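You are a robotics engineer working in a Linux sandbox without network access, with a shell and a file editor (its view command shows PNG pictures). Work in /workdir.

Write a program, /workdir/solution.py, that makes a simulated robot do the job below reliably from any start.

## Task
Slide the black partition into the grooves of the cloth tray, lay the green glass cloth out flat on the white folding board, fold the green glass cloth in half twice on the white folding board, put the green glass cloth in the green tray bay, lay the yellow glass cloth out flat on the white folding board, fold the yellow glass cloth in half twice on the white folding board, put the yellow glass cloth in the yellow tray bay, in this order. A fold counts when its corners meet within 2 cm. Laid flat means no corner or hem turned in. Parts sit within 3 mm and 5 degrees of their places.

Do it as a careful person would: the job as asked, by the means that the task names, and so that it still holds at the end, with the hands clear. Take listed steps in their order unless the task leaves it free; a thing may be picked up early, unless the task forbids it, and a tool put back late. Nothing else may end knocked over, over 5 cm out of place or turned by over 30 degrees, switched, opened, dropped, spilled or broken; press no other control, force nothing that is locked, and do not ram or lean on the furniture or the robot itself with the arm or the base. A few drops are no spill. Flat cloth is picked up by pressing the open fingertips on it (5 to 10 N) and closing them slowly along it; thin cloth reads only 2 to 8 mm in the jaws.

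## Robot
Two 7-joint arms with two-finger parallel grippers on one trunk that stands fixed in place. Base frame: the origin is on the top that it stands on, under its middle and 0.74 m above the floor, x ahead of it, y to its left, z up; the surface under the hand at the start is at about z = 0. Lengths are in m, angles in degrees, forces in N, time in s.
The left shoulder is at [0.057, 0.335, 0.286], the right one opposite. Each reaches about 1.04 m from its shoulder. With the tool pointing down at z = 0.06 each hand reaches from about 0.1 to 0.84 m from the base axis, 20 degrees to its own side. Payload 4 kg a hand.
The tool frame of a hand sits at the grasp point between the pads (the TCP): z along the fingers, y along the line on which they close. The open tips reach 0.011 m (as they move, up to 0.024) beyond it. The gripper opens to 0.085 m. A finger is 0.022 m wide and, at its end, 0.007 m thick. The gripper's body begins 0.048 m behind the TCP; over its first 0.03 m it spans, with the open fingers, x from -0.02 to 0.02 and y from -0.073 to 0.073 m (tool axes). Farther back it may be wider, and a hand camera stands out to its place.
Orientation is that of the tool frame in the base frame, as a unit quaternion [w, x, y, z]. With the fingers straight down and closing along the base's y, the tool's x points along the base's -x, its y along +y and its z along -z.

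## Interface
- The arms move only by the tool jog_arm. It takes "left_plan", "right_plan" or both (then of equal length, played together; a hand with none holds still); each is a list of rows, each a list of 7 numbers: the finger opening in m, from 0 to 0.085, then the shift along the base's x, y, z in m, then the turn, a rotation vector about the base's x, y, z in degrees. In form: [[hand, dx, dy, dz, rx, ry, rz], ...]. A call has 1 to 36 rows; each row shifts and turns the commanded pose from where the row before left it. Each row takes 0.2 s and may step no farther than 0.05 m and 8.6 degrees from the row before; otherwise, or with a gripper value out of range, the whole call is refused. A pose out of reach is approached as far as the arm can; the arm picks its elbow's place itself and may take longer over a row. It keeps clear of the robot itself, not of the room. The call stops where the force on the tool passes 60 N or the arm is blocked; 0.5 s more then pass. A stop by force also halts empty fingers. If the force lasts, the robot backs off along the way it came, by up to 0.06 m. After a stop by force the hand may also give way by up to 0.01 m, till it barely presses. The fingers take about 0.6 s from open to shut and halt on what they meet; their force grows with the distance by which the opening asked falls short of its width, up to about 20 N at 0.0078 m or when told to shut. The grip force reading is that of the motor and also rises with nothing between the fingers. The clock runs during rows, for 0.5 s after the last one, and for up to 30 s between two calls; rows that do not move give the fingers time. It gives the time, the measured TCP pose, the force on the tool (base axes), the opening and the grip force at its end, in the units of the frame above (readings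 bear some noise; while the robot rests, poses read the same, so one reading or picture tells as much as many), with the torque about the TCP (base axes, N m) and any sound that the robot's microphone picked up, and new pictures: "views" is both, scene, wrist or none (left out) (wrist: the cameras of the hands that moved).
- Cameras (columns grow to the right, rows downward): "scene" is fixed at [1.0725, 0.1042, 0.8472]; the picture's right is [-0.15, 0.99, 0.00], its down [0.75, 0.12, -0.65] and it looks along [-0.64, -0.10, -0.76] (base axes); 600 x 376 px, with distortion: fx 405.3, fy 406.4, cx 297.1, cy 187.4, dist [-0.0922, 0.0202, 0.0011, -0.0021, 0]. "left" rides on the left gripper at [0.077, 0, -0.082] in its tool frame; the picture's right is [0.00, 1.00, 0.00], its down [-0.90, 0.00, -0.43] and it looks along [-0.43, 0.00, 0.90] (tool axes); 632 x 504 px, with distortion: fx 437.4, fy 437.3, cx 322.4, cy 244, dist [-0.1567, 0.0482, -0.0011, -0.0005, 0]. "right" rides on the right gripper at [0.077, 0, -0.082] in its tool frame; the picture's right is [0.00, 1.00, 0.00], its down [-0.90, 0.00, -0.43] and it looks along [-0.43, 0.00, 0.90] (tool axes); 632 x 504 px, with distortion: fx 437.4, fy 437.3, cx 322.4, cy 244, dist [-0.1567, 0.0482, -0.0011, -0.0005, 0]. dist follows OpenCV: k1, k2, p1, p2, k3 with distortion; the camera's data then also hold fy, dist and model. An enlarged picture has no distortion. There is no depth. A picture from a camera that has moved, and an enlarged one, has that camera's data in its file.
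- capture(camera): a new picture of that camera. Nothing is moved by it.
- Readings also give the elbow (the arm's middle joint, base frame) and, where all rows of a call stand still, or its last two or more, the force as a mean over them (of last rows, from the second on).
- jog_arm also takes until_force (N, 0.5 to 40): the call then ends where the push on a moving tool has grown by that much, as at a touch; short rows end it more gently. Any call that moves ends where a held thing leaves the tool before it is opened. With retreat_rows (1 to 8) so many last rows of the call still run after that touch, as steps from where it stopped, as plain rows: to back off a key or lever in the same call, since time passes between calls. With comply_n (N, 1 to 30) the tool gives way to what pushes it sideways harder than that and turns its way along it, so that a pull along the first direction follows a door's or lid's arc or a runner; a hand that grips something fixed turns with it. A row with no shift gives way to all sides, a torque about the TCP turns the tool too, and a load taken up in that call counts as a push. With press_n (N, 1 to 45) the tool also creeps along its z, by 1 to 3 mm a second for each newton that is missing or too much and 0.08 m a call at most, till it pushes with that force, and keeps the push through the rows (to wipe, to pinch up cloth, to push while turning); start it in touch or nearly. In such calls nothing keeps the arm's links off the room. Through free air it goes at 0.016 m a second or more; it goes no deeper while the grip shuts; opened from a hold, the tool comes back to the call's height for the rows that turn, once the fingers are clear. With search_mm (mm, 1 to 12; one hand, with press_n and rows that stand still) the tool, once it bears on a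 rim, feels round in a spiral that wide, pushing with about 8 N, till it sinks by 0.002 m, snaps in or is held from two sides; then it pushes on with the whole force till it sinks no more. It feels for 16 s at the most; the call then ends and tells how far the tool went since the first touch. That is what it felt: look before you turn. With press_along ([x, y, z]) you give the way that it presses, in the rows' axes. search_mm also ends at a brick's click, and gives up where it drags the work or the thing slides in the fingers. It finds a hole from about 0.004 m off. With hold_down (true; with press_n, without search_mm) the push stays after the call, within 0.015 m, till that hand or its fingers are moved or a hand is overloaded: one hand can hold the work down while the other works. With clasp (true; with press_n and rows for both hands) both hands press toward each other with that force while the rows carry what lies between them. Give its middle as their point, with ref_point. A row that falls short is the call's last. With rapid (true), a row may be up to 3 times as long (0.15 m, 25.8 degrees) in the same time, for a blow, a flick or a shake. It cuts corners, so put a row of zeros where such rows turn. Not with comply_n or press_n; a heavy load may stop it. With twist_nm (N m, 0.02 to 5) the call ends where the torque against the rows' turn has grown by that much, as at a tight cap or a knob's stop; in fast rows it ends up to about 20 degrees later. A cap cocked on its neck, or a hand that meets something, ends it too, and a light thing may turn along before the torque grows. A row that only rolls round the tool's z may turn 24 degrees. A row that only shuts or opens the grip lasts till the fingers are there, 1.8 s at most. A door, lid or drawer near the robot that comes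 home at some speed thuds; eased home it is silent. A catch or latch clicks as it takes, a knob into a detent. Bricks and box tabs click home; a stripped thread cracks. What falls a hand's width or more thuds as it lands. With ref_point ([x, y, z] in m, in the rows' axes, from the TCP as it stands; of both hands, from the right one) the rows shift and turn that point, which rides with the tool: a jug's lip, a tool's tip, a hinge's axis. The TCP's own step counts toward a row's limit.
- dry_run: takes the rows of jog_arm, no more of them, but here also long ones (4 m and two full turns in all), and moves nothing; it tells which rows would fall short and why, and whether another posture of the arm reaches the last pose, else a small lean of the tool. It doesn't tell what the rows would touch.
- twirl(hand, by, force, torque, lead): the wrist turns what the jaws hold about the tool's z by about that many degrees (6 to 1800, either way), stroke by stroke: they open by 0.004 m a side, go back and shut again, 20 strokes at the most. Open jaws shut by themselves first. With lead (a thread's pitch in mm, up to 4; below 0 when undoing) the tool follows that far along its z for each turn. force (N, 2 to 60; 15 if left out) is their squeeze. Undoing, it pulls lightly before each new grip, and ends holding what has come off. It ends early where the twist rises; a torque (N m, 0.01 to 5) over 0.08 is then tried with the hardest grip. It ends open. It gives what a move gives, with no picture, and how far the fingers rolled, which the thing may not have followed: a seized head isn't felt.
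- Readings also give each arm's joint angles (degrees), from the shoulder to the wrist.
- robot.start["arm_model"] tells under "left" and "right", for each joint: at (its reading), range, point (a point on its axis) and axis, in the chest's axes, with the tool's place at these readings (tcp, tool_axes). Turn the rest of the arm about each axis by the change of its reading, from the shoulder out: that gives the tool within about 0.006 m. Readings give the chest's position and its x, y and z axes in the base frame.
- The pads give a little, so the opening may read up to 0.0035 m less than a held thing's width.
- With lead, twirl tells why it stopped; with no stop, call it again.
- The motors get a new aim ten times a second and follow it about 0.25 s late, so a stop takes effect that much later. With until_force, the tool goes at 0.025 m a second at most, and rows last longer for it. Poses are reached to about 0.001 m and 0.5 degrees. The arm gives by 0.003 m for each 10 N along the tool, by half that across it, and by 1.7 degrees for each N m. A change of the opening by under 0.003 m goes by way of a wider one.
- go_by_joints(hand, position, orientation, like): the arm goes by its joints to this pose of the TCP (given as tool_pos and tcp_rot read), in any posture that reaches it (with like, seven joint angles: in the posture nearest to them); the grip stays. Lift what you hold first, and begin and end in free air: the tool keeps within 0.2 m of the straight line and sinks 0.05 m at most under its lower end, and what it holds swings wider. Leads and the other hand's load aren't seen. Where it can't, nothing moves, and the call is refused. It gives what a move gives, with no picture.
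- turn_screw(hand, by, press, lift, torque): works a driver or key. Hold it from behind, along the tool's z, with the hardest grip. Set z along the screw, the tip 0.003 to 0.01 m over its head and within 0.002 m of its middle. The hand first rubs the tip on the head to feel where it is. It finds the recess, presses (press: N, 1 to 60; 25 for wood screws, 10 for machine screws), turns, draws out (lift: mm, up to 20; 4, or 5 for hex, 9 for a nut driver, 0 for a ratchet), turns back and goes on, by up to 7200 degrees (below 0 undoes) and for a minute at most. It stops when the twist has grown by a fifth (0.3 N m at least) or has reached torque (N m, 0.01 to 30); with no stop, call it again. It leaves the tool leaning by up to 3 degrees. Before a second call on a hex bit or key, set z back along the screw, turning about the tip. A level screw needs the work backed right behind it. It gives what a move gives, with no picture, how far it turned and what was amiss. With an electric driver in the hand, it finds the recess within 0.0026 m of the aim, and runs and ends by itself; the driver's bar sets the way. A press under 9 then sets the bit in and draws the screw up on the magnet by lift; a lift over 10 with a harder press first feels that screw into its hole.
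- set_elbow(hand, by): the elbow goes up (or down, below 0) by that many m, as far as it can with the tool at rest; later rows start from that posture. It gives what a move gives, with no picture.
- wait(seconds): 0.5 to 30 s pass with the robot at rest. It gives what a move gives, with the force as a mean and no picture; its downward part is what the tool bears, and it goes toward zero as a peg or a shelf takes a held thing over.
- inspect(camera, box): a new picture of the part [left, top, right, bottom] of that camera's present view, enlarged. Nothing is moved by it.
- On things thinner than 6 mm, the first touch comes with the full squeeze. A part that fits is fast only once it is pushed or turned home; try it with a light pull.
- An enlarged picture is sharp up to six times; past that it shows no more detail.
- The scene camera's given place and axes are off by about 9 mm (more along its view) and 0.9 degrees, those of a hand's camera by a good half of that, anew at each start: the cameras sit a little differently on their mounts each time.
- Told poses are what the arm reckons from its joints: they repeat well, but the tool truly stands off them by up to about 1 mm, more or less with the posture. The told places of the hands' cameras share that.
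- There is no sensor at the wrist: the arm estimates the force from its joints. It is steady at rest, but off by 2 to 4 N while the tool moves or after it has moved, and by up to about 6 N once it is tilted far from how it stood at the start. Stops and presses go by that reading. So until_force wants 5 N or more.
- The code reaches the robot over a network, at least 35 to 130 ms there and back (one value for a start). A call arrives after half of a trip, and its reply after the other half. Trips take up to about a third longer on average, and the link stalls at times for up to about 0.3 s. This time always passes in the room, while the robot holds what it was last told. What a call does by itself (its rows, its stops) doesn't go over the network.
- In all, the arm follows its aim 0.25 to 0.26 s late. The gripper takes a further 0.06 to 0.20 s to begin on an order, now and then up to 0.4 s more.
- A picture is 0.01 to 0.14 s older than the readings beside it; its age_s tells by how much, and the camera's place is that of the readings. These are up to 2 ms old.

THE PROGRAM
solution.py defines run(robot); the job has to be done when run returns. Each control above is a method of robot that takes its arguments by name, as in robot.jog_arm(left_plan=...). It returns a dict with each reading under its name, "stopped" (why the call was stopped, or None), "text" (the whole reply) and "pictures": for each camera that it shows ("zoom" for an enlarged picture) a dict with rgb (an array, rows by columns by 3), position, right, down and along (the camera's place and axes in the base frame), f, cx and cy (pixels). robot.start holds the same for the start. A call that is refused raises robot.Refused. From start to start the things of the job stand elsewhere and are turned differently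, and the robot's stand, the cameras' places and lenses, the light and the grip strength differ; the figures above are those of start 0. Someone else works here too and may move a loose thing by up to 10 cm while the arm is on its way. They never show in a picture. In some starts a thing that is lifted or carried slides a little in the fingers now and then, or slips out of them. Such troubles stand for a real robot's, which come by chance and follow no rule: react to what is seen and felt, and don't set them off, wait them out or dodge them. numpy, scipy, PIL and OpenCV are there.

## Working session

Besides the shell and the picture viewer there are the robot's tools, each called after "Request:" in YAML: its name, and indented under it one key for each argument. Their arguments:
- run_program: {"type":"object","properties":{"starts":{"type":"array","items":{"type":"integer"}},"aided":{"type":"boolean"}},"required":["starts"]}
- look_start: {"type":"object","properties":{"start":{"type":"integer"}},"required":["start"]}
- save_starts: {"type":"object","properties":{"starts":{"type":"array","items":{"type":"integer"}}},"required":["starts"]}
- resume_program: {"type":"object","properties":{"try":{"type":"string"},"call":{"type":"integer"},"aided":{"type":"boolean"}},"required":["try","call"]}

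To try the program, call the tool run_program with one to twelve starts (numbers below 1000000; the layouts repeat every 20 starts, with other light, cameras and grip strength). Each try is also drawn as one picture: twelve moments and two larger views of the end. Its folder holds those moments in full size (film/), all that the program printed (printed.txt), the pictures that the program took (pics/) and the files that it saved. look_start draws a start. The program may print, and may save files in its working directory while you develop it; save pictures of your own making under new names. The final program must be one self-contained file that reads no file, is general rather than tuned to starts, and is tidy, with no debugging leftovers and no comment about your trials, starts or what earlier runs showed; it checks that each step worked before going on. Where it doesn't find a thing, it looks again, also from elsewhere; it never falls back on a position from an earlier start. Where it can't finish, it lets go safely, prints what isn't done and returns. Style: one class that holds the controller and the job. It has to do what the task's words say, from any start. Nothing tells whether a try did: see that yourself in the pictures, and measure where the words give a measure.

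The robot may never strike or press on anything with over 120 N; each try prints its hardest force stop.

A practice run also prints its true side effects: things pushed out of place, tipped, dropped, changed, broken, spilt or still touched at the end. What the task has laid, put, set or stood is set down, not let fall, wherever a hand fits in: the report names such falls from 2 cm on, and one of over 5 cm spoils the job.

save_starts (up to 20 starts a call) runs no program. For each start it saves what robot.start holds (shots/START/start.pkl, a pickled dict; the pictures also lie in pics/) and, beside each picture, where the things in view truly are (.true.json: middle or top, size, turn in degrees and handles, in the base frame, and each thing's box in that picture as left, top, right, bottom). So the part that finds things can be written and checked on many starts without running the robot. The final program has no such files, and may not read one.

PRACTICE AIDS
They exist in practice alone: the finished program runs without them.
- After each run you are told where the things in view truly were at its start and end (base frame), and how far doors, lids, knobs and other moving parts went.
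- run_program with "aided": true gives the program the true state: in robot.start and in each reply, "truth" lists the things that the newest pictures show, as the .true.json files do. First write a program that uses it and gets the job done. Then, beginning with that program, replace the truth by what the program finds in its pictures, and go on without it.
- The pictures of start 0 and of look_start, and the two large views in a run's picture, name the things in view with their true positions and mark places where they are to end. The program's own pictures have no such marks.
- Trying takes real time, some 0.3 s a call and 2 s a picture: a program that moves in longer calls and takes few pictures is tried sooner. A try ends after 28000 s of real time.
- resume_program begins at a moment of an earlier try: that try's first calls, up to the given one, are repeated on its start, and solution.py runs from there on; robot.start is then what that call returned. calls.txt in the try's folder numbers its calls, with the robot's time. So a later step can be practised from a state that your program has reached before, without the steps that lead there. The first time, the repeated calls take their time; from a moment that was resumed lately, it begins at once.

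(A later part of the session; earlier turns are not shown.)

View /workdir/pics/m.png

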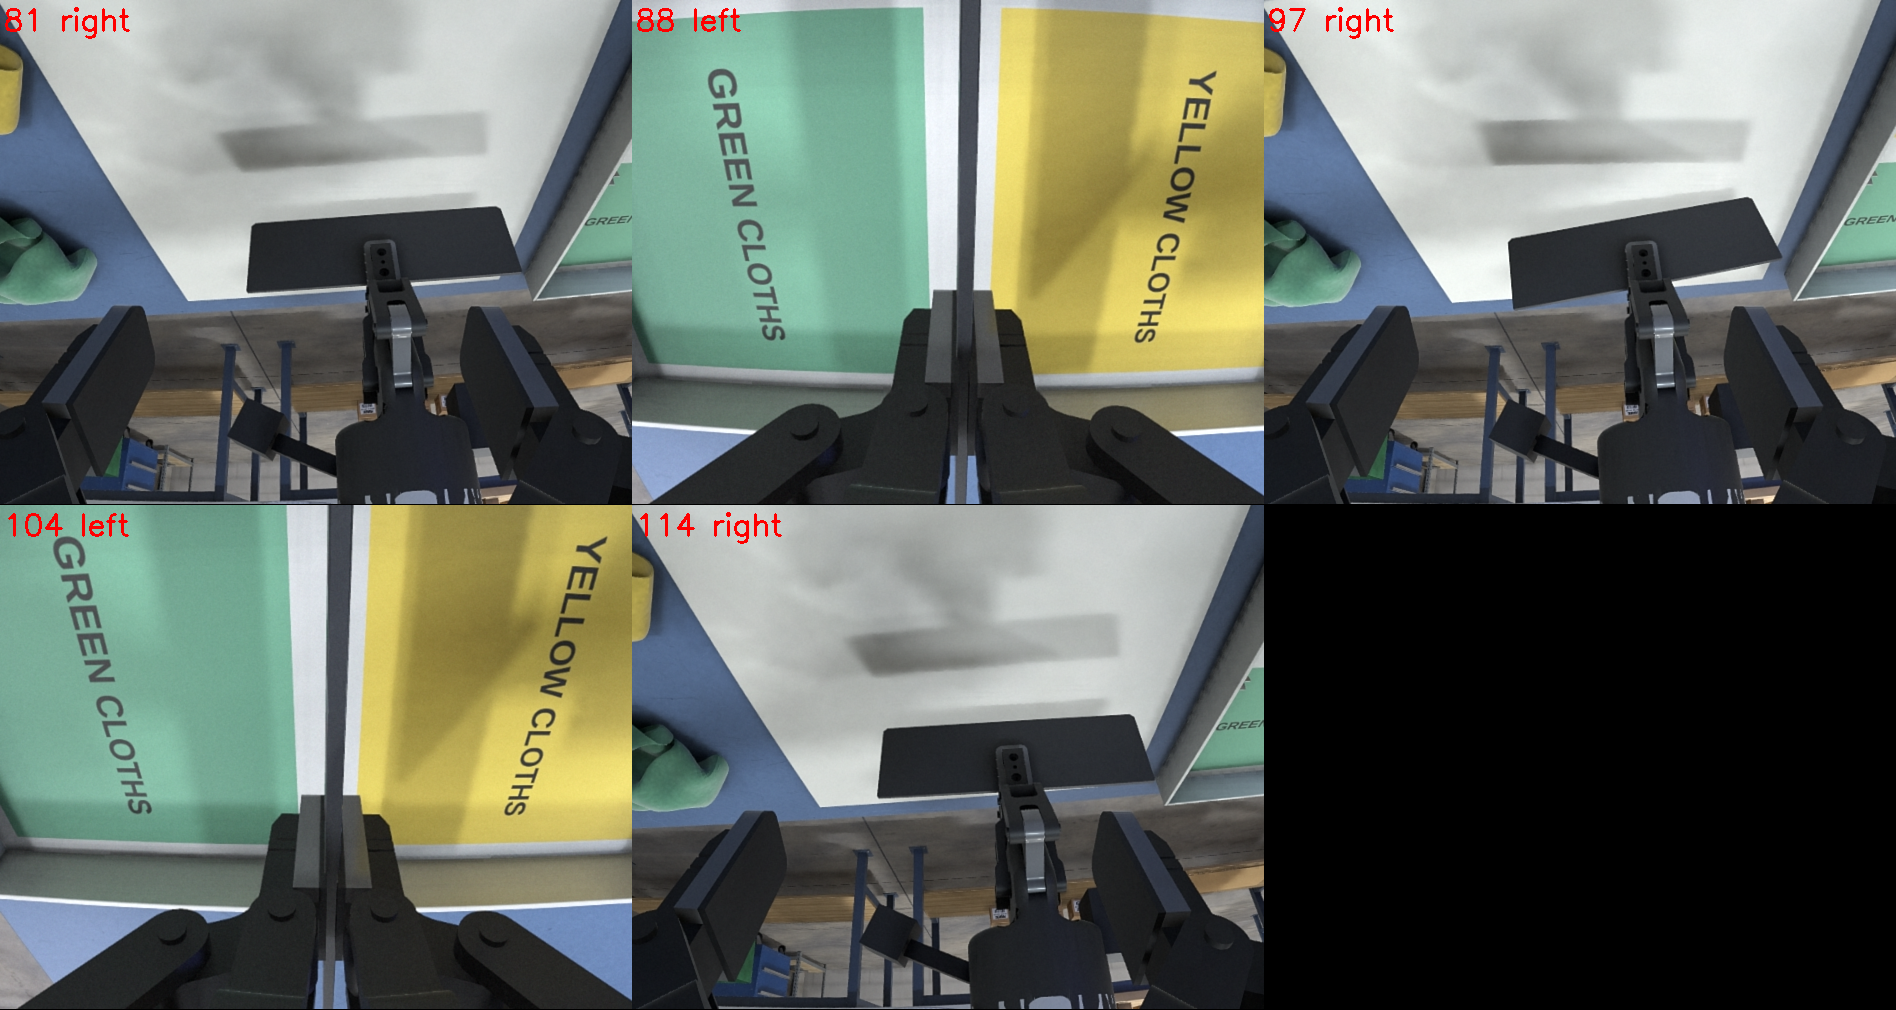

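```bash
cd /workdir/dev; wc -l p*.py; cat p0_head.py p1_motion.py
```

```text
  110 p0_head.py
  134 p1_motion.py
  284 p2_see.py
  196 p3_part.py
  161 p4_clothsee.py
  135 p5_clothmove.py
  195 p6_flat.py
  175 p7_fold.py
   46 p8_job.py
   18 pick.py
   12 pics_at.py
   30 pinches.py
   11 pl.py
 1507 total
"""Fits the partition into the cloth tray, then lays out, folds and stores two glass cloths."""
import contextlib
import itertools
from types import SimpleNamespace

import cv2
import numpy as np
from scipy.ndimage import gaussian_filter1d, minimum_filter1d
from scipy.optimize import least_squares
from scipy.spatial.transform import Rotation

HANDS = ("left", "right")
SIDE = {"left": 1, "right": -1}
OTHER = {"left": "right", "right": "left"}
UP = np.array([0.0, 0.0, 1.0])
FINGERS_DOWN = Rotation.from_quat([0, 1, 0, 0])

OPEN = 0.085                                  # widest opening of the jaws
CAMERA = np.array([0.077, 0.0, -0.082])       # a hand's camera in its tool frame
WRIST = 0.3095                                # from the wrist's centre to the TCP
REACH = (0.3, 0.705)                          # nearest and farthest that the wrist is sent from its shoulder
YAW_RANGE = (-5.0, 275.0)                     # turns that suit the left wrist; mirrored for the right
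REST_JOINTS = np.array([-45, 15, -45, 112, 12, 60, 80])
GIVE = 0.0003                                 # m for each N along the tool

BOARD = (0.346, 0.356, 0.005)                 # size along its x and y, height of its top
TRAY = (0.38, 0.2, 0.036)
TRAY_FLOOR, TRAY_WALL = 0.004, 0.004
BAY_OFFSET = 0.094                            # from the grooves to the middle of a bay
LABEL = (0.16, 0.17)                          # the coloured floor of a bay
PARTITION = (0.003, 0.19, 0.06)
STAND = (0.03, 0.04)
CLOTH = 0.274                                 # side of a cloth
BITE = 0.052                                  # opening from which cloth is pinched up
PATIENCE = 2000                               # s of the robot's clock after which no cloth is laid out anew
TABLE = (0.05, 0.85, -0.6, 0.75)              # where things are looked for: x from, to, y from, to


class ClothJob:
    """The two-arm controller, its picture processing and the job."""

    def __init__(self, robot):
        self.robot = robot
        self.now = robot.start
        self.grip = {h: float(np.clip(self.now[h + "_opening"], 0, OPEN)) for h in HANDS}
        self.pressed = {h: 0.0 for h in HANDS}
        self.load = {h: None for h in HANDS}
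        self.mount = {camera: np.zeros(6) for camera in (*HANDS, "scene")}
        self.shoulder = {h: np.add(self.now["chest position"], robot.start["arm_model"][h]["point"][1]) for h in HANDS}
        self.board = self.tray = self.stand = self.edge = None
        self.overseen = False

    # ---------------------------------------------------------------- geometry

    @staticmethod
    def unit(v):
        return np.asarray(v, float) / max(np.linalg.norm(v), 1e-9)

    @staticmethod
    def way(degrees):
        """Level unit vector with this heading."""
        return np.array([np.cos(np.radians(degrees)), np.sin(np.radians(degrees))])

    @staticmethod
    def heading(v):
        return float(np.degrees(np.arctan2(v[1], v[0])))

    @staticmethod
    def wrap(degrees, period=360.0):
        return (degrees + period / 2) % period - period / 2

    @classmethod
    def at(cls, frame, x, y, z=None):
        """Base position of a point given in a level frame (x, y, heading)."""
        xy = np.array(frame[:2]) + x * cls.way(frame[2]) + y * cls.way(frame[2] + 90)
        return xy if z is None else np.append(xy, z)

    @classmethod
    def rectangle(cls, frame, size, z=None):
        """The corners, counterclockwise, of a level rectangle round a frame."""
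        return np.array([cls.at(frame, sx * size[0] / 2, sy * size[1] / 2, z) for sx, sy in ((1, -1), (1, 1), (-1, 1), (-1, -1))])

    @classmethod
    def within(cls, frame, points):
        """Level base positions expressed in a frame (x, y, heading)."""
        d = np.asarray(points)[..., :2] - frame[:2]
        return np.stack([d @ cls.way(frame[2]), d @ cls.way(frame[2] + 90)], -1)

    @staticmethod
    def pose(position, yaw, lean=(0.0, 0.0)):
        """A tool pose: position, turn about the vertical, and the degrees by which the fingers lean to x and y."""
        return np.array([*position, yaw, *lean], float)

    @staticmethod
    def attitude(pose):
        lean = Rotation.from_rotvec([pose[5], -pose[4], 0], degrees=True)
        return lean * Rotation.from_euler("z", pose[3], degrees=True) * FINGERS_DOWN

    @classmethod
    def as_pose(cls, position, attitude, rough_yaw):
        along = attitude.apply(UP)
        lean = cls.unit(along[:2]) * np.degrees(np.arctan2(np.hypot(*along[:2]), -along[2]))
        upright = Rotation.from_rotvec([lean[1], -lean[0], 0], degrees=True).inv() * attitude
        return cls.pose(position, rough_yaw + cls.wrap(cls.heading(upright.apply([-1, 0, 0])) - rough_yaw), lean)

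    @staticmethod
    def tip_length(opening):
        """How far the fingertips reach beyond the TCP."""
        return 0.0248 - 1.9 * opening ** 2

    # ---------------------------------------------------------------- moving

    def where(self, hand):
        """The measured pose, its yaw unwound by the readings of the wrist's two rolling joints."""
        (w, x, y, z), joints = self.now[hand + "_tcp_rot"], self.now[hand + "_joint angles"]
        rough = SIDE[hand] * (160 - joints[4] - joints[6])
        return self.as_pose(self.now[hand + "_tool_pos"], Rotation.from_quat([x, y, z, w]), rough)

    def force(self, hand):
        return np.array(self.now[hand + "_ft_force"], float)

    def holds(self, hand):
        return self.grip[hand] == 0 and self.now[hand + "_opening"] > 0.0014

    def is_at(self, hand, pose):
        now = self.where(hand)
        return np.linalg.norm(now[:3] - pose[:3]) < 0.008 and (self.attitude(now) * self.attitude(pose).inv()).magnitude() < 0.08

    def yaws(self, hand, yaw, period=180.0):
        """The yaws that this wrist can take and that equal this one but for whole periods."""
        options = self.wrap(yaw, period) + period * np.arange(-3, 4)
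        return [y for y in options if YAW_RANGE[0] <= SIDE[hand] * y <= YAW_RANGE[1]]

    def stretch(self, hand, pose):
        """Distance from the shoulder to the wrist at this pose."""
        return np.linalg.norm(pose[:3] - WRIST * self.attitude(pose).apply(UP) - self.shoulder[hand])

    def in_reach(self, hand, pose, way=None):
        """This pose, leaned (in line with the shoulder, or along a given line) as far as the reach demands."""
        outward = self.unit(pose[:2] - self.shoulder[hand][:2])
        way = outward if way is None else way * np.sign(way @ outward + 1e-9)
        pose = pose.copy()
        while self.stretch(hand, pose) > REACH[1] and np.hypot(*pose[4:]) < 50:
            pose[4:] += way
        while self.stretch(hand, pose) < REACH[0] and pose[4:] @ way > -30:
            pose[4:] -= way
        return pose

    def tips(self, hand):
        """Where the fingertips are."""
        pose = self.where(hand)
        return pose[:3] + self.tip_length(self.grip[hand]) * self.attitude(pose).apply(UP)

    def by_tips(self, hand, tips, yaw, lean=(0.0, 0.0), way=None):
        """The pose, in reach, that brings the lowest edge of the fingertips to this place."""
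        length = self.tip_length(self.grip[hand])
        pose = self.in_reach(hand, self.pose(tips + length * UP, yaw, lean), way)
        across, _, along = self.attitude(pose).as_matrix().T
        pose[:3] = tips - length * along + 0.01 * abs(across[2]) * UP
        return pose

    def jog(self, plans, **options):
        """Plays rows of any number; tells whether all of them ran."""
        for first in range(0, len(next(iter(plans.values()))), 36):
            rows = {h + "_plan": np.array(plan[first:first + 36], float).tolist() for h, plan in plans.items()}
            self.now = self.robot.jog_arm(**rows, **options)
            if self.now["stopped"]:
                return False
        return True

    def move(self, routes, step=0.045, turn=8.0, rest=0, **options):
        """Takes one or both hands through their lists of poses, in step with each other; tells whether they got there."""
        last = {h: self.where(h) for h in routes}
        for h in routes:
            last[h][:3] += GIVE * self.pressed[h] * self.attitude(last[h]).apply(UP)
            self.pressed[h] = 0.0
        plans = {h: [] for h in routes}
        for goals in zip(*routes.values()):
            legs = {h: goal - last[h] for h, goal in zip(routes, goals)}
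            count = max(max(np.linalg.norm(d[:3]) / step, (abs(d[3]) + np.hypot(*d[4:])) / turn) for d in legs.values())
            count = max(1, int(np.ceil(count)))
            for h, leg in legs.items():
                for _ in range(count):
                    goal = last[h] + leg / count
                    roll = (self.attitude(goal) * self.attitude(last[h]).inv()).as_rotvec(degrees=True)
                    plans[h].append([self.grip[h], *leg[:3] / count, *roll])
                    last[h] = goal
        for h in routes:
            plans[h] += [[self.grip[h]] + [0] * 6] * rest
        return self.jog(plans, **options) and all(self.is_at(h, route[-1]) for h, route in routes.items())

    def travel(self, goals, height=0.16, rest=1):
        """Brings empty hands to these poses, clear of all that is on the table; an idle hand goes aside meanwhile."""
        idle = [h for h in HANDS if h not in goals and not self.load[h]]
        aside = {h: self.rest_pose(h) for h in idle if not self.is_at(h, self.rest_pose(h))}
        arrived = self.cross_over({**aside, **goals}, height, rest)
        strayed = [h for h, goal in goals.items() if not (arrived or self.is_at(h, goal))]
        for h in idle + strayed:
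            self.straighten(h)
        return not strayed or self.cross_over(goals, height, rest)

    def cross_over(self, goals, height, rest):
        """Takes the hands up to this height, across, and down to their goals."""
        routes = {}
        for h, goal in goals.items():
            rise, over = self.where(h), goal.copy()
            rise[2], over[2] = max(rise[2], height), max(over[2], height)
            routes[h] = [self.in_reach(h, rise), self.in_reach(h, over), goal]
        for k in (2, 0):
            if all(np.allclose(r[k], r[1] if k else self.where(h), atol=1e-3) for h, r in routes.items()):
                routes = {h: r[:k] + r[k + 1:] for h, r in routes.items()}
        return (not routes or self.move(routes, step=0.07, turn=15.0, rest=rest, rapid=True)
                or self.move({h: [goal] for h, goal in goals.items()}, rest=rest))

    def park(self):
        self.travel({}, rest=0)

    def rest_pose(self, hand):
        return self.pose((0.36, SIDE[hand] * 0.42, 0.26), SIDE[hand] * 90)

    def straighten(self, hand):
        """Puts an empty arm right, at rest, if its elbow has sunk or swung inward, or if its joints have wound up."""
        pose, elbow = self.rest_pose(hand), self.now[hand + "_elbow"]
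        if SIDE[hand] * elbow[1] < 0.27 or elbow[2] < 0.65:
            self.now = self.robot.set_elbow(hand=hand, by=0.2)
        if self.is_at(hand, pose) and np.all(np.abs(self.now[hand + "_joint angles"] - REST_JOINTS) < (75, 60, 75, 60, 75, 55, 90)):
            return
        x, y, z, w = self.attitude(pose).as_quat()
        with contextlib.suppress(self.robot.Refused):
            self.now = self.robot.go_by_joints(hand=hand, position=pose[:3].tolist(), orientation=[w, x, y, z], like=REST_JOINTS.tolist())

    def set_grip(self, hands, opening, rows=2):
        for h in hands:
            self.grip[h] = opening
        self.jog({h: [[opening] + [0] * 6] * rows for h in hands})

    def lift(self, hands, by, step=0.025, **options):
        return self.move({h: [self.where(h) + [0, 0, by, 0, 0, 0]] for h in hands}, step=step, **options)

    def let_go(self, hands, opening):
        self.set_grip(hands, opening)
        self.load.update({h: None for h in hands})
        self.lift(hands, 0.07)
```

```bash
cd /workdir/dev; cat p2_see.py
```

```text
    # ---------------------------------------------------------------- pictures

    @staticmethod
    def axes(pic):
        return np.stack([pic["right"], pic["down"], pic["along"]], 1)

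    @classmethod
    def remounted(cls, pic, error):
        """The picture with its told place and axes corrected by the error of the camera's mount."""
        u, _, v = np.linalg.svd(pic["told"][1])
        axes = u @ v @ Rotation.from_rotvec(error[3:]).as_matrix()
        return dict(pic, position=pic["told"][0] + u @ v @ error[:3], right=axes[:, 0], down=axes[:, 1], along=axes[:, 2])

    def calibrated(self, pic, camera):
        pic = {"fy": pic["f"], "dist": np.zeros(5), **pic, "camera": camera, "told": (pic["position"], self.axes(pic)),
               "opening": self.now.get(camera + "_opening")}
        return self.remounted(pic, self.mount[camera])

    def picture(self, camera):
        return self.calibrated(self.robot.capture(camera=camera)["pictures"][camera], camera)

    def close_up(self, frame, size):
        """An enlarged picture, by the scene camera, of a level rectangle."""
        whole = self.calibrated(self.robot.start["pictures"]["scene"], "scene")
        pixels = np.clip(self.project(whole, self.rectangle(frame, size, 0.0)), 0, whole["rgb"].shape[1::-1])
        box = [int(v) for v in (*pixels.min(0), *pixels.max(0))]
        return self.calibrated(self.robot.inspect(camera="scene", box=box)["pictures"]["zoom"], "scene")

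    def view_pose(self, hand, target, height, yaw, slant=15.0):
        """Where the hand has to be for its camera, at this height, to see the target slanting down."""
        camera = np.append(target[:2] - self.way(yaw) * height * np.tan(np.radians(slant)), height)
        upright = self.pose((0, 0, 0), yaw)
        return self.in_reach(hand, self.pose(camera - self.attitude(upright).apply(CAMERA), yaw))

    def view(self, hand, target, height, yaw, slant=15.0):
        self.grip[hand] = OPEN
        self.travel({hand: self.view_pose(hand, target, height, yaw, slant)}, rest=2)
        return self.picture(hand)

    def survey(self):
        """Pictures of the table: by the scene camera, then by the hands' cameras from several places."""
        self.park()
        yield self.picture("scene")
        for hand, spots in (("left", ((0.47, 0.13), (0.46, 0.44), (0.33, 0.2))), ("right", ((0.5, -0.22), (0.33, -0.2)))):
            for spot in spots:
                yield self.view(hand, np.array(spot), 0.55, SIDE[hand] * 5, 17)

    def search(self, finder, name):
        for pic in self.survey():
            found = finder(pic)
            if found is not None:
                return found
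        raise RuntimeError("the %s was not found" % name)

    @classmethod
    def project(cls, pic, points):
        local = (np.asarray(points, float) - pic["position"]) @ cls.axes(pic)
        x, y = np.moveaxis(local[..., :2] / np.maximum(local[..., 2:], 1e-6), -1, 0)
        k1, k2, p1, p2, k3 = pic["dist"]
        r2 = np.minimum(x * x + y * y, 2.0)
        gain = 1 + r2 * (k1 + r2 * (k2 + r2 * k3))
        u = x * gain + 2 * p1 * x * y + p2 * (r2 + 2 * x * x)
        v = y * gain + p1 * (r2 + 2 * y * y) + 2 * p2 * x * y
        return np.stack([pic["cx"] + pic["f"] * u, pic["cy"] + pic["fy"] * v], -1).astype(np.float32)

    @staticmethod
    def unhidden(pic, pixels):
        """Which pixels lie in the picture and are not covered by the camera's own fingers."""
        u, v = pixels[..., 0], pixels[..., 1]
        rows, columns = pic["rgb"].shape[:2]
        inside = (u > 2) & (u < columns - 3) & (v > 2) & (v < rows - 3)
        if pic["camera"] == "scene":
            return inside
        beyond_tips = v < pic["cy"] + (0.12 if pic["opening"] > 0.08 else 0.03) * pic["f"]
        return inside & (beyond_tips | (np.abs(u - pic["cx"]) < (3.9 * pic["opening"] - 0.06) * pic["f"]))

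    @classmethod
    def top_view(cls, pic, box, z, cell):
        """The picture as a map of the level z (rows along x, columns along y), and which cells it shows."""
        x, y = np.meshgrid(np.arange(box[0], box[1], cell), np.arange(box[2], box[3], cell), indexing="ij")
        pixels = cls.project(pic, np.stack([x, y, np.full_like(x, z)], -1))
        return cv2.remap(pic["rgb"], pixels, None, cv2.INTER_LINEAR).astype(np.float32), cls.unhidden(pic, pixels)

    @staticmethod
    def coloured(image, colour):
        """Mask of the green or the yellow parts of an image."""
        red, green, blue = np.moveaxis(np.log(cv2.GaussianBlur(image, (0, 0), 0.8) + 8), -1, 0)
        tint = green - (red + blue) / 2
        if colour == "green":
            return (tint > 0.11) & (green > red + 0.07) & (green > blue - 0.03) & (green > 3.6)
        return (tint > 0.14) & (red > blue + 0.55) & (red > green - 0.03) & (red > 3.9)

    @classmethod
    def rectangles(cls, mask, box, cell, clean):
        """For each patch of a map: its frame (y along the longer side), length, width and how well it fills them."""
        mask = cv2.morphologyEx(mask.astype(np.uint8), cv2.MORPH_OPEN, np.ones((int(clean / cell) | 1,) * 2))
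        for contour in cv2.findContours(mask, cv2.RETR_EXTERNAL, cv2.CHAIN_APPROX_SIMPLE)[0]:
            corners = cv2.boxPoints(cv2.minAreaRect(contour))[:, ::-1] * cell + [box[0], box[2]]
            short, long = sorted((corners[1] - corners[0], corners[2] - corners[1]), key=np.linalg.norm)
            length, width = np.linalg.norm(long), np.linalg.norm(short)
            frame = np.array([*corners.mean(0), cls.wrap(cls.heading(long) - 90, 180)])
            yield frame, length, width, cv2.contourArea(contour) * cell ** 2 / max(length * width, 1e-9)

    def spot_board(self, pic):
        image, shown = self.top_view(pic, TABLE, BOARD[2], 0.004)
        white = image.min(2) * shown
        for share in (0.7, 0.8, 0.6):
            for frame, length, width, fill in self.rectangles(white > share * np.percentile(white, 96), TABLE, 0.004, 0.06):
                if 0.32 < width and length < 0.39 and fill > 0.85:
                    return np.array([*frame[:2], self.wrap(frame[2], 90)])
        return None

    def spot_tray(self, pic):
        """The tray's frame; its x points to the green bay."""
        image, shown = self.top_view(pic, TABLE, TRAY_FLOOR, 0.003)
        labels = [[frame for frame, length, width, fill in self.rectangles(self.coloured(image, c) & shown, TABLE, 0.003, 0.009)
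                   if 0.1 < width and length < 0.19 and fill > 0.82] for c in ("green", "yellow")]
        for green in labels[0]:
            for yellow in labels[1]:
                apart = green[:2] - yellow[:2]
                if abs(np.linalg.norm(apart) - 2 * BAY_OFFSET) < 0.03:
                    return np.array([*(green[:2] + yellow[:2]) / 2, self.heading(apart)])
        return None

    def dark_patches(self, pic, z):
        """Frames of the dark grey patches of the partition's size that the left hand reaches, the likeliest first."""
        image, shown = self.top_view(pic, TABLE, z, 0.002)
        red, green, blue = np.moveaxis(image + 1, -1, 0)
        table = shown & (blue > 1.2 * red)
        if not table.any():
            return []
        grey = shown & (blue / red < 0.89 * np.median((blue / red)[table])) & (blue > 0.6 * green)
        found = []
        for darkness in (0.55, 0.85):
            dark = cv2.morphologyEx(np.uint8(grey & (blue < darkness * np.median(blue[table]))), cv2.MORPH_CLOSE, np.ones((3, 3)))
            for frame, length, width, fill in self.rectangles(dark, TABLE, 0.002, 0.006):
                known = any(np.linalg.norm(frame[:2] - other[:2]) < 0.015 for _, other in found)
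                if 0.16 < length < 0.27 and width < 0.11 and fill > 0.5 and frame[0] > 0.15 and frame[1] > -0.15 and not known:
                    found.append((abs(length - PARTITION[1]) + 0.3 * abs(width - PARTITION[2]) - 0.05 * fill, frame))
        return [frame for _, frame in sorted(found, key=lambda patch: patch[0])]

    # ---------------------------------------------------------------- fitting outlines

    @staticmethod
    def contrast(pic, kind):
        """An image in which a thing of this kind is brighter than what surrounds it."""
        red, green, blue = np.moveaxis(pic["rgb"].astype(np.float32), -1, 0)
        return {"white": red, "label": green - np.minimum(red, blue), "black": -100 * np.log(blue + 30)}[kind]

    @classmethod
    def outer_edges(cls, pic, frame, size, kind):
        """The outline of a box on the table; each edge is (one end, other end, way out, kind of contrast)."""
        edges = []
        for k in range(4):
            out = np.append(cls.way(frame[2] + 90 * k), 0)
            top, foot = cls.rectangle(frame, size, size[2]), cls.rectangle(frame, size, 0.0)
            corners = foot if size[2] > 0.01 and (pic["position"] - top[k]) @ out > 0 else top
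            edges.append((corners[k], corners[(k + 1) % 4], out, kind))
        return edges

    @classmethod
    def label_edges(cls, pic, tray, size=LABEL):
        return [edge for side in (1, -1) for edge in
                cls.outer_edges(pic, (*cls.at(tray, side * BAY_OFFSET, 0), tray[2]), (*size, TRAY_FLOOR), "label")]

    @classmethod
    def edge_rays(cls, pic, edge, span):
        """Rays (in the camera's axes) to where the picture shows this edge, at most span from where it should be."""
        a, b, out, kind = edge
        spots = a + np.linspace(0.06, 0.94, 25)[:, None] * (b - a)
        offsets = np.arange(-span, span + 1e-9, 0.00025)
        pixels = cls.project(pic, spots[:, None] + offsets[:, None] * out)
        profile = cv2.remap(cls.contrast(pic, kind), pixels, None, cv2.INTER_LINEAR)
        slope = -4 * np.gradient(cv2.GaussianBlur(profile, (0, 0), 2.5, sigmaY=0.01), axis=1)
        shown = cls.unhidden(pic, pixels)
        peak, row = (slope * shown).argmax(1), np.arange(len(spots))
        k = np.clip(peak, 4, len(offsets) - 5)
        good = (k == peak) & (slope[row, k] > 5) & shown[row, k - 4] & shown[row, k + 4]
        before, top, after = (slope[row, k + d] for d in (-1, 0, 1))
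        found = offsets[k] + 0.000125 * (before - after) / np.minimum(before - 2 * top + after, -1e-9)
        return ((spots + found[:, None] * out)[good] - pic["position"]) @ cls.axes(pic)

    @classmethod
    def fit(cls, model, guess, spread, spans):
        """Fits numbers so that the edges lie on the pictures; model(numbers) lists (picture, edges).

        Gives the numbers and the share of the expected edge points that agree with them."""
        numbers = guess = np.array(guess, float)

        def misses(x):
            rows = []
            for (pic, edges), found in zip(model(x), rays):
                for (a, b, _, _), ray in zip(edges, found):
                    normal = cls.unit(np.cross(a - pic["position"], b - a))
                    rows.append(ray @ cls.axes(pic).T @ normal / 0.0004)
            return np.concatenate(rows + [2 * (x - guess) / spread])

        for span in spans:
            rays = [[cls.edge_rays(pic, edge, span) for edge in edges] for pic, edges in model(numbers)]
            result = least_squares(misses, numbers, x_scale=spread, loss="cauchy" if span < 0.01 else "soft_l1", max_nfev=25)
            numbers = result.x
        expected = sum(cls.unhidden(pic, cls.project(pic, a + np.linspace(0.06, 0.94, 25)[:, None] * (b - a))).sum()
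                       for pic, edges in model(numbers) for a, b, _, _ in edges)
        return numbers, np.sum(np.abs(result.fun[:-len(guess)]) < 3) / max(expected, 20)

    def fit_tray(self, pic, guess):
        """The tray's frame, if the picture shows it near this guess."""
        frame, share = self.fit(lambda x: [(pic, self.label_edges(pic, x) + self.outer_edges(pic, x, TRAY, "white"))],
                                guess, np.array([0.05, 0.05, 10]), (0.012, 0.005, 0.002))
        return frame if share > 0.35 else None

    def follow_tray(self):
        """Checks that the tray is where it was measured, and finds it anew if it is not."""
        def measure(near):
            return self.fit_tray(self.close_up(near, (0.5, 0.3)) if self.overseen else self.view("left", near, 0.4, 90, 13), near)

        if self.load["left"] and not self.overseen:
            return
        frame = measure(self.tray)
        if frame is None:
            guess = self.spot_tray(self.picture("scene"))
            if guess is None and any(self.load.values()):
                return
            guess = self.search(self.spot_tray, "cloth tray") if guess is None else guess
            frame = measure(guess)
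            frame = guess if frame is None else frame
        if np.linalg.norm(frame[:2] - self.tray[:2]) > 0.004 or abs(frame[2] - self.tray[2]) > 1.5:
            self.tray = frame

    def table_edge(self, pic):
        """The board's x at which the table ends; None where the picture shows no end within reach."""
        xs = np.arange(BOARD[0] / 2 + 0.012, BOARD[0] / 2 + 0.12, 0.001)
        pixels = self.project(pic, [[self.at(self.board, x, y, 0.0) for x in xs] for y in np.linspace(-0.14, 0.14, 29)])
        strip = np.log(cv2.remap(pic["rgb"], pixels, None, cv2.INTER_LINEAR) + 8.0)
        hue = np.ma.median(np.ma.array(strip[..., 2] - strip[..., 0], mask=~self.unhidden(pic, pixels)), axis=0)
        change = np.ma.filled(np.abs(hue[6:] - hue[:-6]), 0)
        return xs[change.argmax() + 3] if change.max() > 0.2 else None

    def calibrate(self):
        """Finds the board, the tray and the table's far edge, and from several views the errors of the camera mounts.

        Notes whether the scene camera oversees the board from the front, where the arms are not in its way."""
        board, tray = self.search(self.spot_board, "folding board"), self.search(self.spot_tray, "cloth tray")
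        of_board = [self.view(hand, self.at(board, x, SIDE[hand] * y), height, SIDE[hand] * yaw) for hand in ("right", "left")
                    for x, y, height, yaw in ((-0.02, 0.1, 0.4, 90), (-0.04, -0.02, 0.36, 10), (-0.07, 0.16, 0.27, 10),
                                              (-0.12, 0.13, 0.26, 180), (-0.12, -0.05, 0.3, 180))]
        of_tray = [self.view("left", self.at(tray, x, y), height, yaw, 13)
                   for x, y, height, yaw in ((0.06, 0.04, 0.3, 180), (-0.04, -0.04, 0.3, 180), (0, 0.02, 0.4, 90))]

        def by_hands(x):
            seen = [self.remounted(p, x[:6] if p["camera"] == "left" else x[6:12]) for p in of_board + of_tray]
            return ([(p, self.outer_edges(p, x[12:15], (*x[18:20], BOARD[2]), "white")) for p in seen[:len(of_board)]]
                    + [(p, self.label_edges(p, x[15:18], x[20:22])) for p in seen[len(of_board):]])

        def by_scene(x):
            p = self.remounted(overview, x)
            return [(p, self.outer_edges(p, self.board, BOARD, "white") + self.label_edges(p, self.tray)
                     + self.outer_edges(p, self.tray, TRAY, "white"))]

        guess = [*np.zeros(12), *self.refine(board, of_board, self.spot_board),
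                 *self.refine(tray, of_tray, self.spot_tray), *BOARD[:2], *LABEL]
        spread = np.array(([0.004] * 3 + [0.008] * 3) * 2 + [0.05, 0.05, 10] * 2 + [0.003] * 4)
        x, share = self.fit(by_hands, guess, spread, (0.02, 0.01, 0.004, 0.002))
        if share < 0.75:
            return False
        self.mount["left"], self.mount["right"], self.board, self.tray = x[:6], x[6:12], x[12:15], x[15:18]
        ends = [x for x in (self.table_edge(self.remounted(p, self.mount[p["camera"]])) for p in of_board) if x is not None]
        self.edge = np.median(ends) if len(ends) > 1 else None
        self.park()
        overview = self.close_up((*(self.board[:2] * 0.62 + self.tray[:2] * 0.38), self.board[2]), (0.46, 0.7))
        spotted = self.spot_board(self.remounted(overview, np.zeros(6)))
        shift = np.zeros(2) if spotted is None else self.board[:2] - spotted[:2]
        guess = np.append(np.append(shift, 0) @ overview["told"][1], np.zeros(3))
        self.mount["scene"], share = self.fit(by_scene, guess, np.full(6, 0.02), (0.012, 0.006, 0.003))
        self.overseen = share > 0.4 and overview["position"][0] > self.board[0]
        if share <= 0.4:
            self.mount["scene"] = guess
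        return True

    @staticmethod
    def refine(frame, pictures, finder):
        """The middle one of the frames that these closer pictures give, if they give any."""
        return np.median([found for found in map(finder, pictures) if found is not None] or [frame], axis=0)
```

```bash
cd /workdir/dev; cat p3_part.py
```

```text
    # ---------------------------------------------------------------- the partition

    @classmethod
    def plate_edges(cls, pic, centre, turn):
        """The partition's outline as this picture shows it; turn gives its axes (thickness, length, height)."""
        normal, along, up = turn.as_matrix().T
        facing = np.sign((pic["position"] - centre) @ normal) * normal * PARTITION[0] / 2
        edges = []
        for out, reach, run in ((up, 2, along), (-up, 2, along), (along, 1, up), (-along, 1, up)):
            middle = centre + out * PARTITION[reach] / 2
            middle = middle - facing * np.sign((pic["position"] - middle) @ out)
            half = run * PARTITION[3 - reach] / 2
            edges.append((middle - half, middle + half, out, "black"))
        return edges

    def fit_plate(self, pictures, frame, z, standing):
        """The partition near this frame and height: its frame, how far it is tilted from lying flat, and how well it fits."""
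        def model(x):
            turn = Rotation.from_euler("yxz", [x[4], x[5], x[2]], degrees=True)
            return [(pic, self.plate_edges(pic, x[[0, 1, 3]], turn)) for pic in pictures]

        spread = np.array([0.03, 0.03, 10, *((1e-5, 1e-3, 1e-3) if standing else (0.01, 20, 5))])
        x, share = self.fit(model, [*frame, z, 0 if standing else 90, 0], spread, (0.02, 0.008, 0.003))
        return SimpleNamespace(frame=x[:3], tilt=np.hypot(x[4] - 90, x[5]), standing=standing, share=share)

    def face_views(self, frame):
        """Two pictures of the partition's face."""
        yaw = min(self.yaws("left", frame[2]), key=lambda y: abs(y - 170))
        return [self.view("left", self.at(frame, 0, y), 0.26, yaw, slant) for y, slant in ((0.03, 28), (-0.03, 20))]

    def measure_plate(self, guess):
        """The partition, standing or lying, if closer views show it near this frame."""
        views, plates = self.face_views(guess), []
        for z, standing in ((PARTITION[2] / 2 + min(self.walls_round(guess), TRAY_FLOOR), True), (0.008, False)):
            near = [frame for pic in views for frame in self.dark_patches(pic, z) if np.linalg.norm(frame[:2] - guess[:2]) < 0.06]
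            plates.append(self.fit_plate(views, (near + [guess])[0], z, standing))
        best = max(plates, key=lambda plate: plate.share + 0.1 * plate.standing)
        return best if best.share > (0.6 if best.standing else 0.85) or self.in_grooves(best) else None

    def find_partition(self):
        """Looks for the partition at the board's near edge, then all over the table."""
        def finder(pic):
            return next(filter(None, map(self.measure_plate, self.dark_patches(pic, PARTITION[2] / 3)[:2])), None)

        return finder(self.view("left", self.at(self.board, -BOARD[0] / 2, 0), 0.38, 180, 17)) or self.search(finder, "partition")

    def still_stands(self, pic, frame):
        """Whether the picture shows the partition's top edge where it was measured."""
        across = np.linspace(-0.004, 0.004, 17)
        strip = [[self.at(frame, x, y, PARTITION[2]) for x in across] for y in np.linspace(-0.05, 0.05, 60)]
        profile = np.median(cv2.remap(pic["rgb"].astype(np.float32), self.project(pic, strip), None, cv2.INTER_LINEAR), axis=0)
        return np.abs(profile[3:] - profile[:-3]).sum(1).max() > 14

    def walls_round(self, frame):
        """The height of the tray's walls if this place lies within them."""
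        return TRAY[2] if np.all(np.abs(self.within(self.tray, frame)) < np.array(TRAY[:2]) / 2) else 0.0

    def close_on_plate(self, centre):
        """Shuts the left hand on the partition's top edge and notes how it sits in the tool frame."""
        self.set_grip(["left"], 0.0, 4)
        tool = self.where("left")
        self.load["left"] = SimpleNamespace(cloth=False, centre=self.attitude(tool).inv().apply(centre - tool[:3]) * [1, 0, 1],
                                            turn=FINGERS_DOWN.inv() * Rotation.from_euler("z", -90, degrees=True))
        return self.holds("left")

    def take_standing(self, frame):
        """Draws the standing partition up out of its stand."""
        yaw = min(self.yaws("left", frame[2] + 90), key=lambda y: abs(y - 90))
        self.grip["left"] = 0.05
        return (self.travel({"left": self.pose(self.at(frame, 0.03, 0, 0.12), yaw)}, rest=2)
                and self.still_stands(self.picture("left"), frame)
                and self.move({"left": [self.pose(self.at(frame, 0, 0, 0.092), yaw)]}, rest=1)
                and self.move({"left": [self.pose(self.at(frame, 0, 0, 0.053), yaw)]}, until_force=8)
                and self.close_on_plate(self.at(frame, 0, 0, PARTITION[2] / 2))
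                and self.lift(["left"], 0.032 + self.walls_round(frame), step=0.012))

    def take_lying(self, plate):
        """Picks the lying partition up by its long edges and hands it to the left hand; a tilted one is first laid flat."""
        yaw = min(self.yaws("right", plate.frame[2] + 90), key=lambda y: abs(y + 90))
        place, self.grip["right"] = plate.frame[:2] - 0.06 * self.way(yaw), 0.074
        above, down = (self.by_tips("right", np.append(place, z), yaw, way=self.way(yaw)) for z in (0.04 + self.walls_round(plate.frame), -0.005))
        if not self.travel({"right": above}):
            return False
        self.move({"right": [down]}, step=0.005, until_force=6)
        self.lift(["right"], 0.0035 - GIVE * min(self.force("right")[2], 0))
        self.set_grip(["right"], 0.0, 3)
        self.load["right"] = SimpleNamespace(cloth=False)
        if not (0.04 < self.now["right_opening"] < 0.064 and self.lift(["right"], 0.025 + self.walls_round(plate.frame), step=0.012)):
            return False
        if plate.tilt > 8 or self.now["right_opening"] < 0.055:
            self.move({"right": [self.pose(self.at(self.board, 0, 0.06, self.where("right")[2]), self.board[2] - 90)]}, step=0.03)
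            return False
        centre, sideways = self.at(self.board, 0, 0, 0.065), self.way(self.board[2] + 90)
        giving, taking = self.pose(centre, self.board[2], 45 * sideways), self.pose(centre, self.board[2] + 180, -45 * sideways)
        giving[:3] -= self.attitude(giving).apply([-0.06, 0, self.tip_length(PARTITION[2]) - PARTITION[0] / 2])
        self.grip["left"] = 0.04
        if not (self.move({"right": [giving]}, step=0.03) and self.travel({"left": self.backed(taking, 0.075)})
                and self.holds("right") and self.move({"left": [self.backed(taking, 0.023)]}, until_force=10)
                and self.close_on_plate(centre)):
            return False
        self.set_grip(["right"], OPEN)
        self.load["right"] = None
        self.move({"right": [self.backed(giving, 0.06)]}, step=0.02)
        self.park()
        return self.move({"left": [self.pose(centre + 0.025 * UP, self.board[2] + 180)]}, step=0.02)

    def backed(self, pose, by):
        """This pose, drawn back along the fingers."""
        return pose - np.append(by * self.attitude(pose).apply(UP), np.zeros(3))

    def check_hold(self):
        """Shows the held partition to the right camera and notes how it sits in the fingers now."""
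        hold = self.load["left"]
        if not self.move({"left": [self.pose(self.at(self.board, 0.0, 0.03, 0.095), self.board[2] + 90)]}, step=0.035):
            return False
        tool, attitude = self.where("left"), self.attitude(self.where("left"))
        centre, turn = tool[:3] + attitude.apply(hold.centre), attitude * hold.turn
        self.grip["right"] = OPEN
        watch = self.pose((0, 0, 0), self.board[2] - 5, 28 * self.way(self.board[2]))
        watch[:3] = self.at(self.board, -0.26, 0.0, 0.25) - self.attitude(watch).apply(CAMERA)
        self.travel({"right": watch}, rest=2)
        pic = self.picture("right")
        self.park()

        def slid(x):
            along, up = turn.apply([0, 1, 0]), attitude.apply(-UP)
            return centre + x[0] * along + x[1] * up, turn * Rotation.from_euler("x", x[2], degrees=True)

        x, share = self.fit(lambda x: [(pic, self.plate_edges(pic, *slid(x)))], np.zeros(3),
                            np.array([0.02, 0.02, 15]), (0.02, 0.008, 0.003))
        if share > 0.4 and (np.hypot(*x[:2]) > 0.002 or abs(x[2]) > 1):
            hold.centre, hold.turn = attitude.inv().apply(slid(x)[0] - tool[:3]), attitude.inv() * slid(x)[1]
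        return self.holds("left")

    def over_grooves(self, bottom, shift=0.0):
        """The pose of the left hand that holds the partition in line with the grooves, its lower edge at this height."""
        frame, hold = np.array([*self.tray[:2], self.wrap(self.tray[2], 180)]), self.load["left"]
        attitude = Rotation.from_euler("z", frame[2], degrees=True) * hold.turn.inv()
        return self.as_pose(self.at(frame, 0, shift, bottom + PARTITION[2] / 2) - attitude.apply(hold.centre), attitude, 90)

    def slide_in(self, shift):
        """Lowers the held partition into the grooves; tells whether it went home."""
        self.follow_tray()
        self.lift(["left"], 0.02)
        if not self.move({"left": [self.over_grooves(TRAY[2] + 0.015)]}, step=0.035, rest=2):
            return False
        tray = self.fit_tray(self.picture("left"), self.tray)
        if tray is None or not self.holds("left"):
            return False
        if np.linalg.norm(tray[:2] - self.tray[:2]) > 0.0015 or abs(tray[2] - self.tray[2]) > 0.6:
            self.tray = tray
        self.move({"left": [self.over_grooves(TRAY[2] + 0.004, shift)]}, step=0.02, rest=1)
        self.move({"left": [self.over_grooves(TRAY_FLOOR - 0.003, shift)]}, step=0.005, until_force=10)
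        short = self.where("left")[2] - self.over_grooves(TRAY_FLOOR)[2]
        if short > 0.008 and self.holds("left"):
            self.lift(["left"], TRAY[2] + 0.02 - short, step=0.015)
        return short <= 0.008

    def in_grooves(self, plate):
        return (plate.standing and plate.share > 0.3 and np.linalg.norm(plate.frame[:2] - self.tray[:2]) < 0.004
                and abs(self.wrap(plate.frame[2] - self.tray[2], 180)) < 3)

    def sits_in_grooves(self):
        return self.in_grooves(self.fit_plate(self.face_views(self.tray), self.tray, TRAY_FLOOR + PARTITION[2] / 2, True))

    def fit_partition(self):
        """One go at bringing the partition from wherever it is into the grooves; tells whether it is seen sitting there."""
        self.follow_tray()
        plate = self.find_partition()
        if self.in_grooves(plate):
            return True
        if plate.standing and self.stand is None and not self.walls_round(plate.frame):
            self.stand = plate.frame
        if not (self.take_standing(plate.frame) if plate.standing else self.take_lying(plate)):
            return False
        for shift in (0.0, 0.0015, -0.0015, 0.0):
            if not self.check_hold():
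                break
            if self.slide_in(shift):
                self.let_go(["left"], 0.03)
                if self.sits_in_grooves():
                    return True
                self.park()
                self.follow_tray()
                return self.sits_in_grooves()
        return False

    def set_plate_down(self, hand):
        """Lowers the partition, if this hand still has it, onto the board and lets go."""
        if self.holds(hand):
            here = self.where(hand)
            self.move({hand: [self.pose(self.at(self.board, 0, 0.03, max(here[2], 0.06)), here[3])]}, step=0.03)
            self.lift([hand], -self.where(hand)[2], step=0.005, until_force=6)
            self.lift([hand], 0.001)
        self.let_go([hand], min(self.now[hand + "_opening"] + 0.025, OPEN))
```

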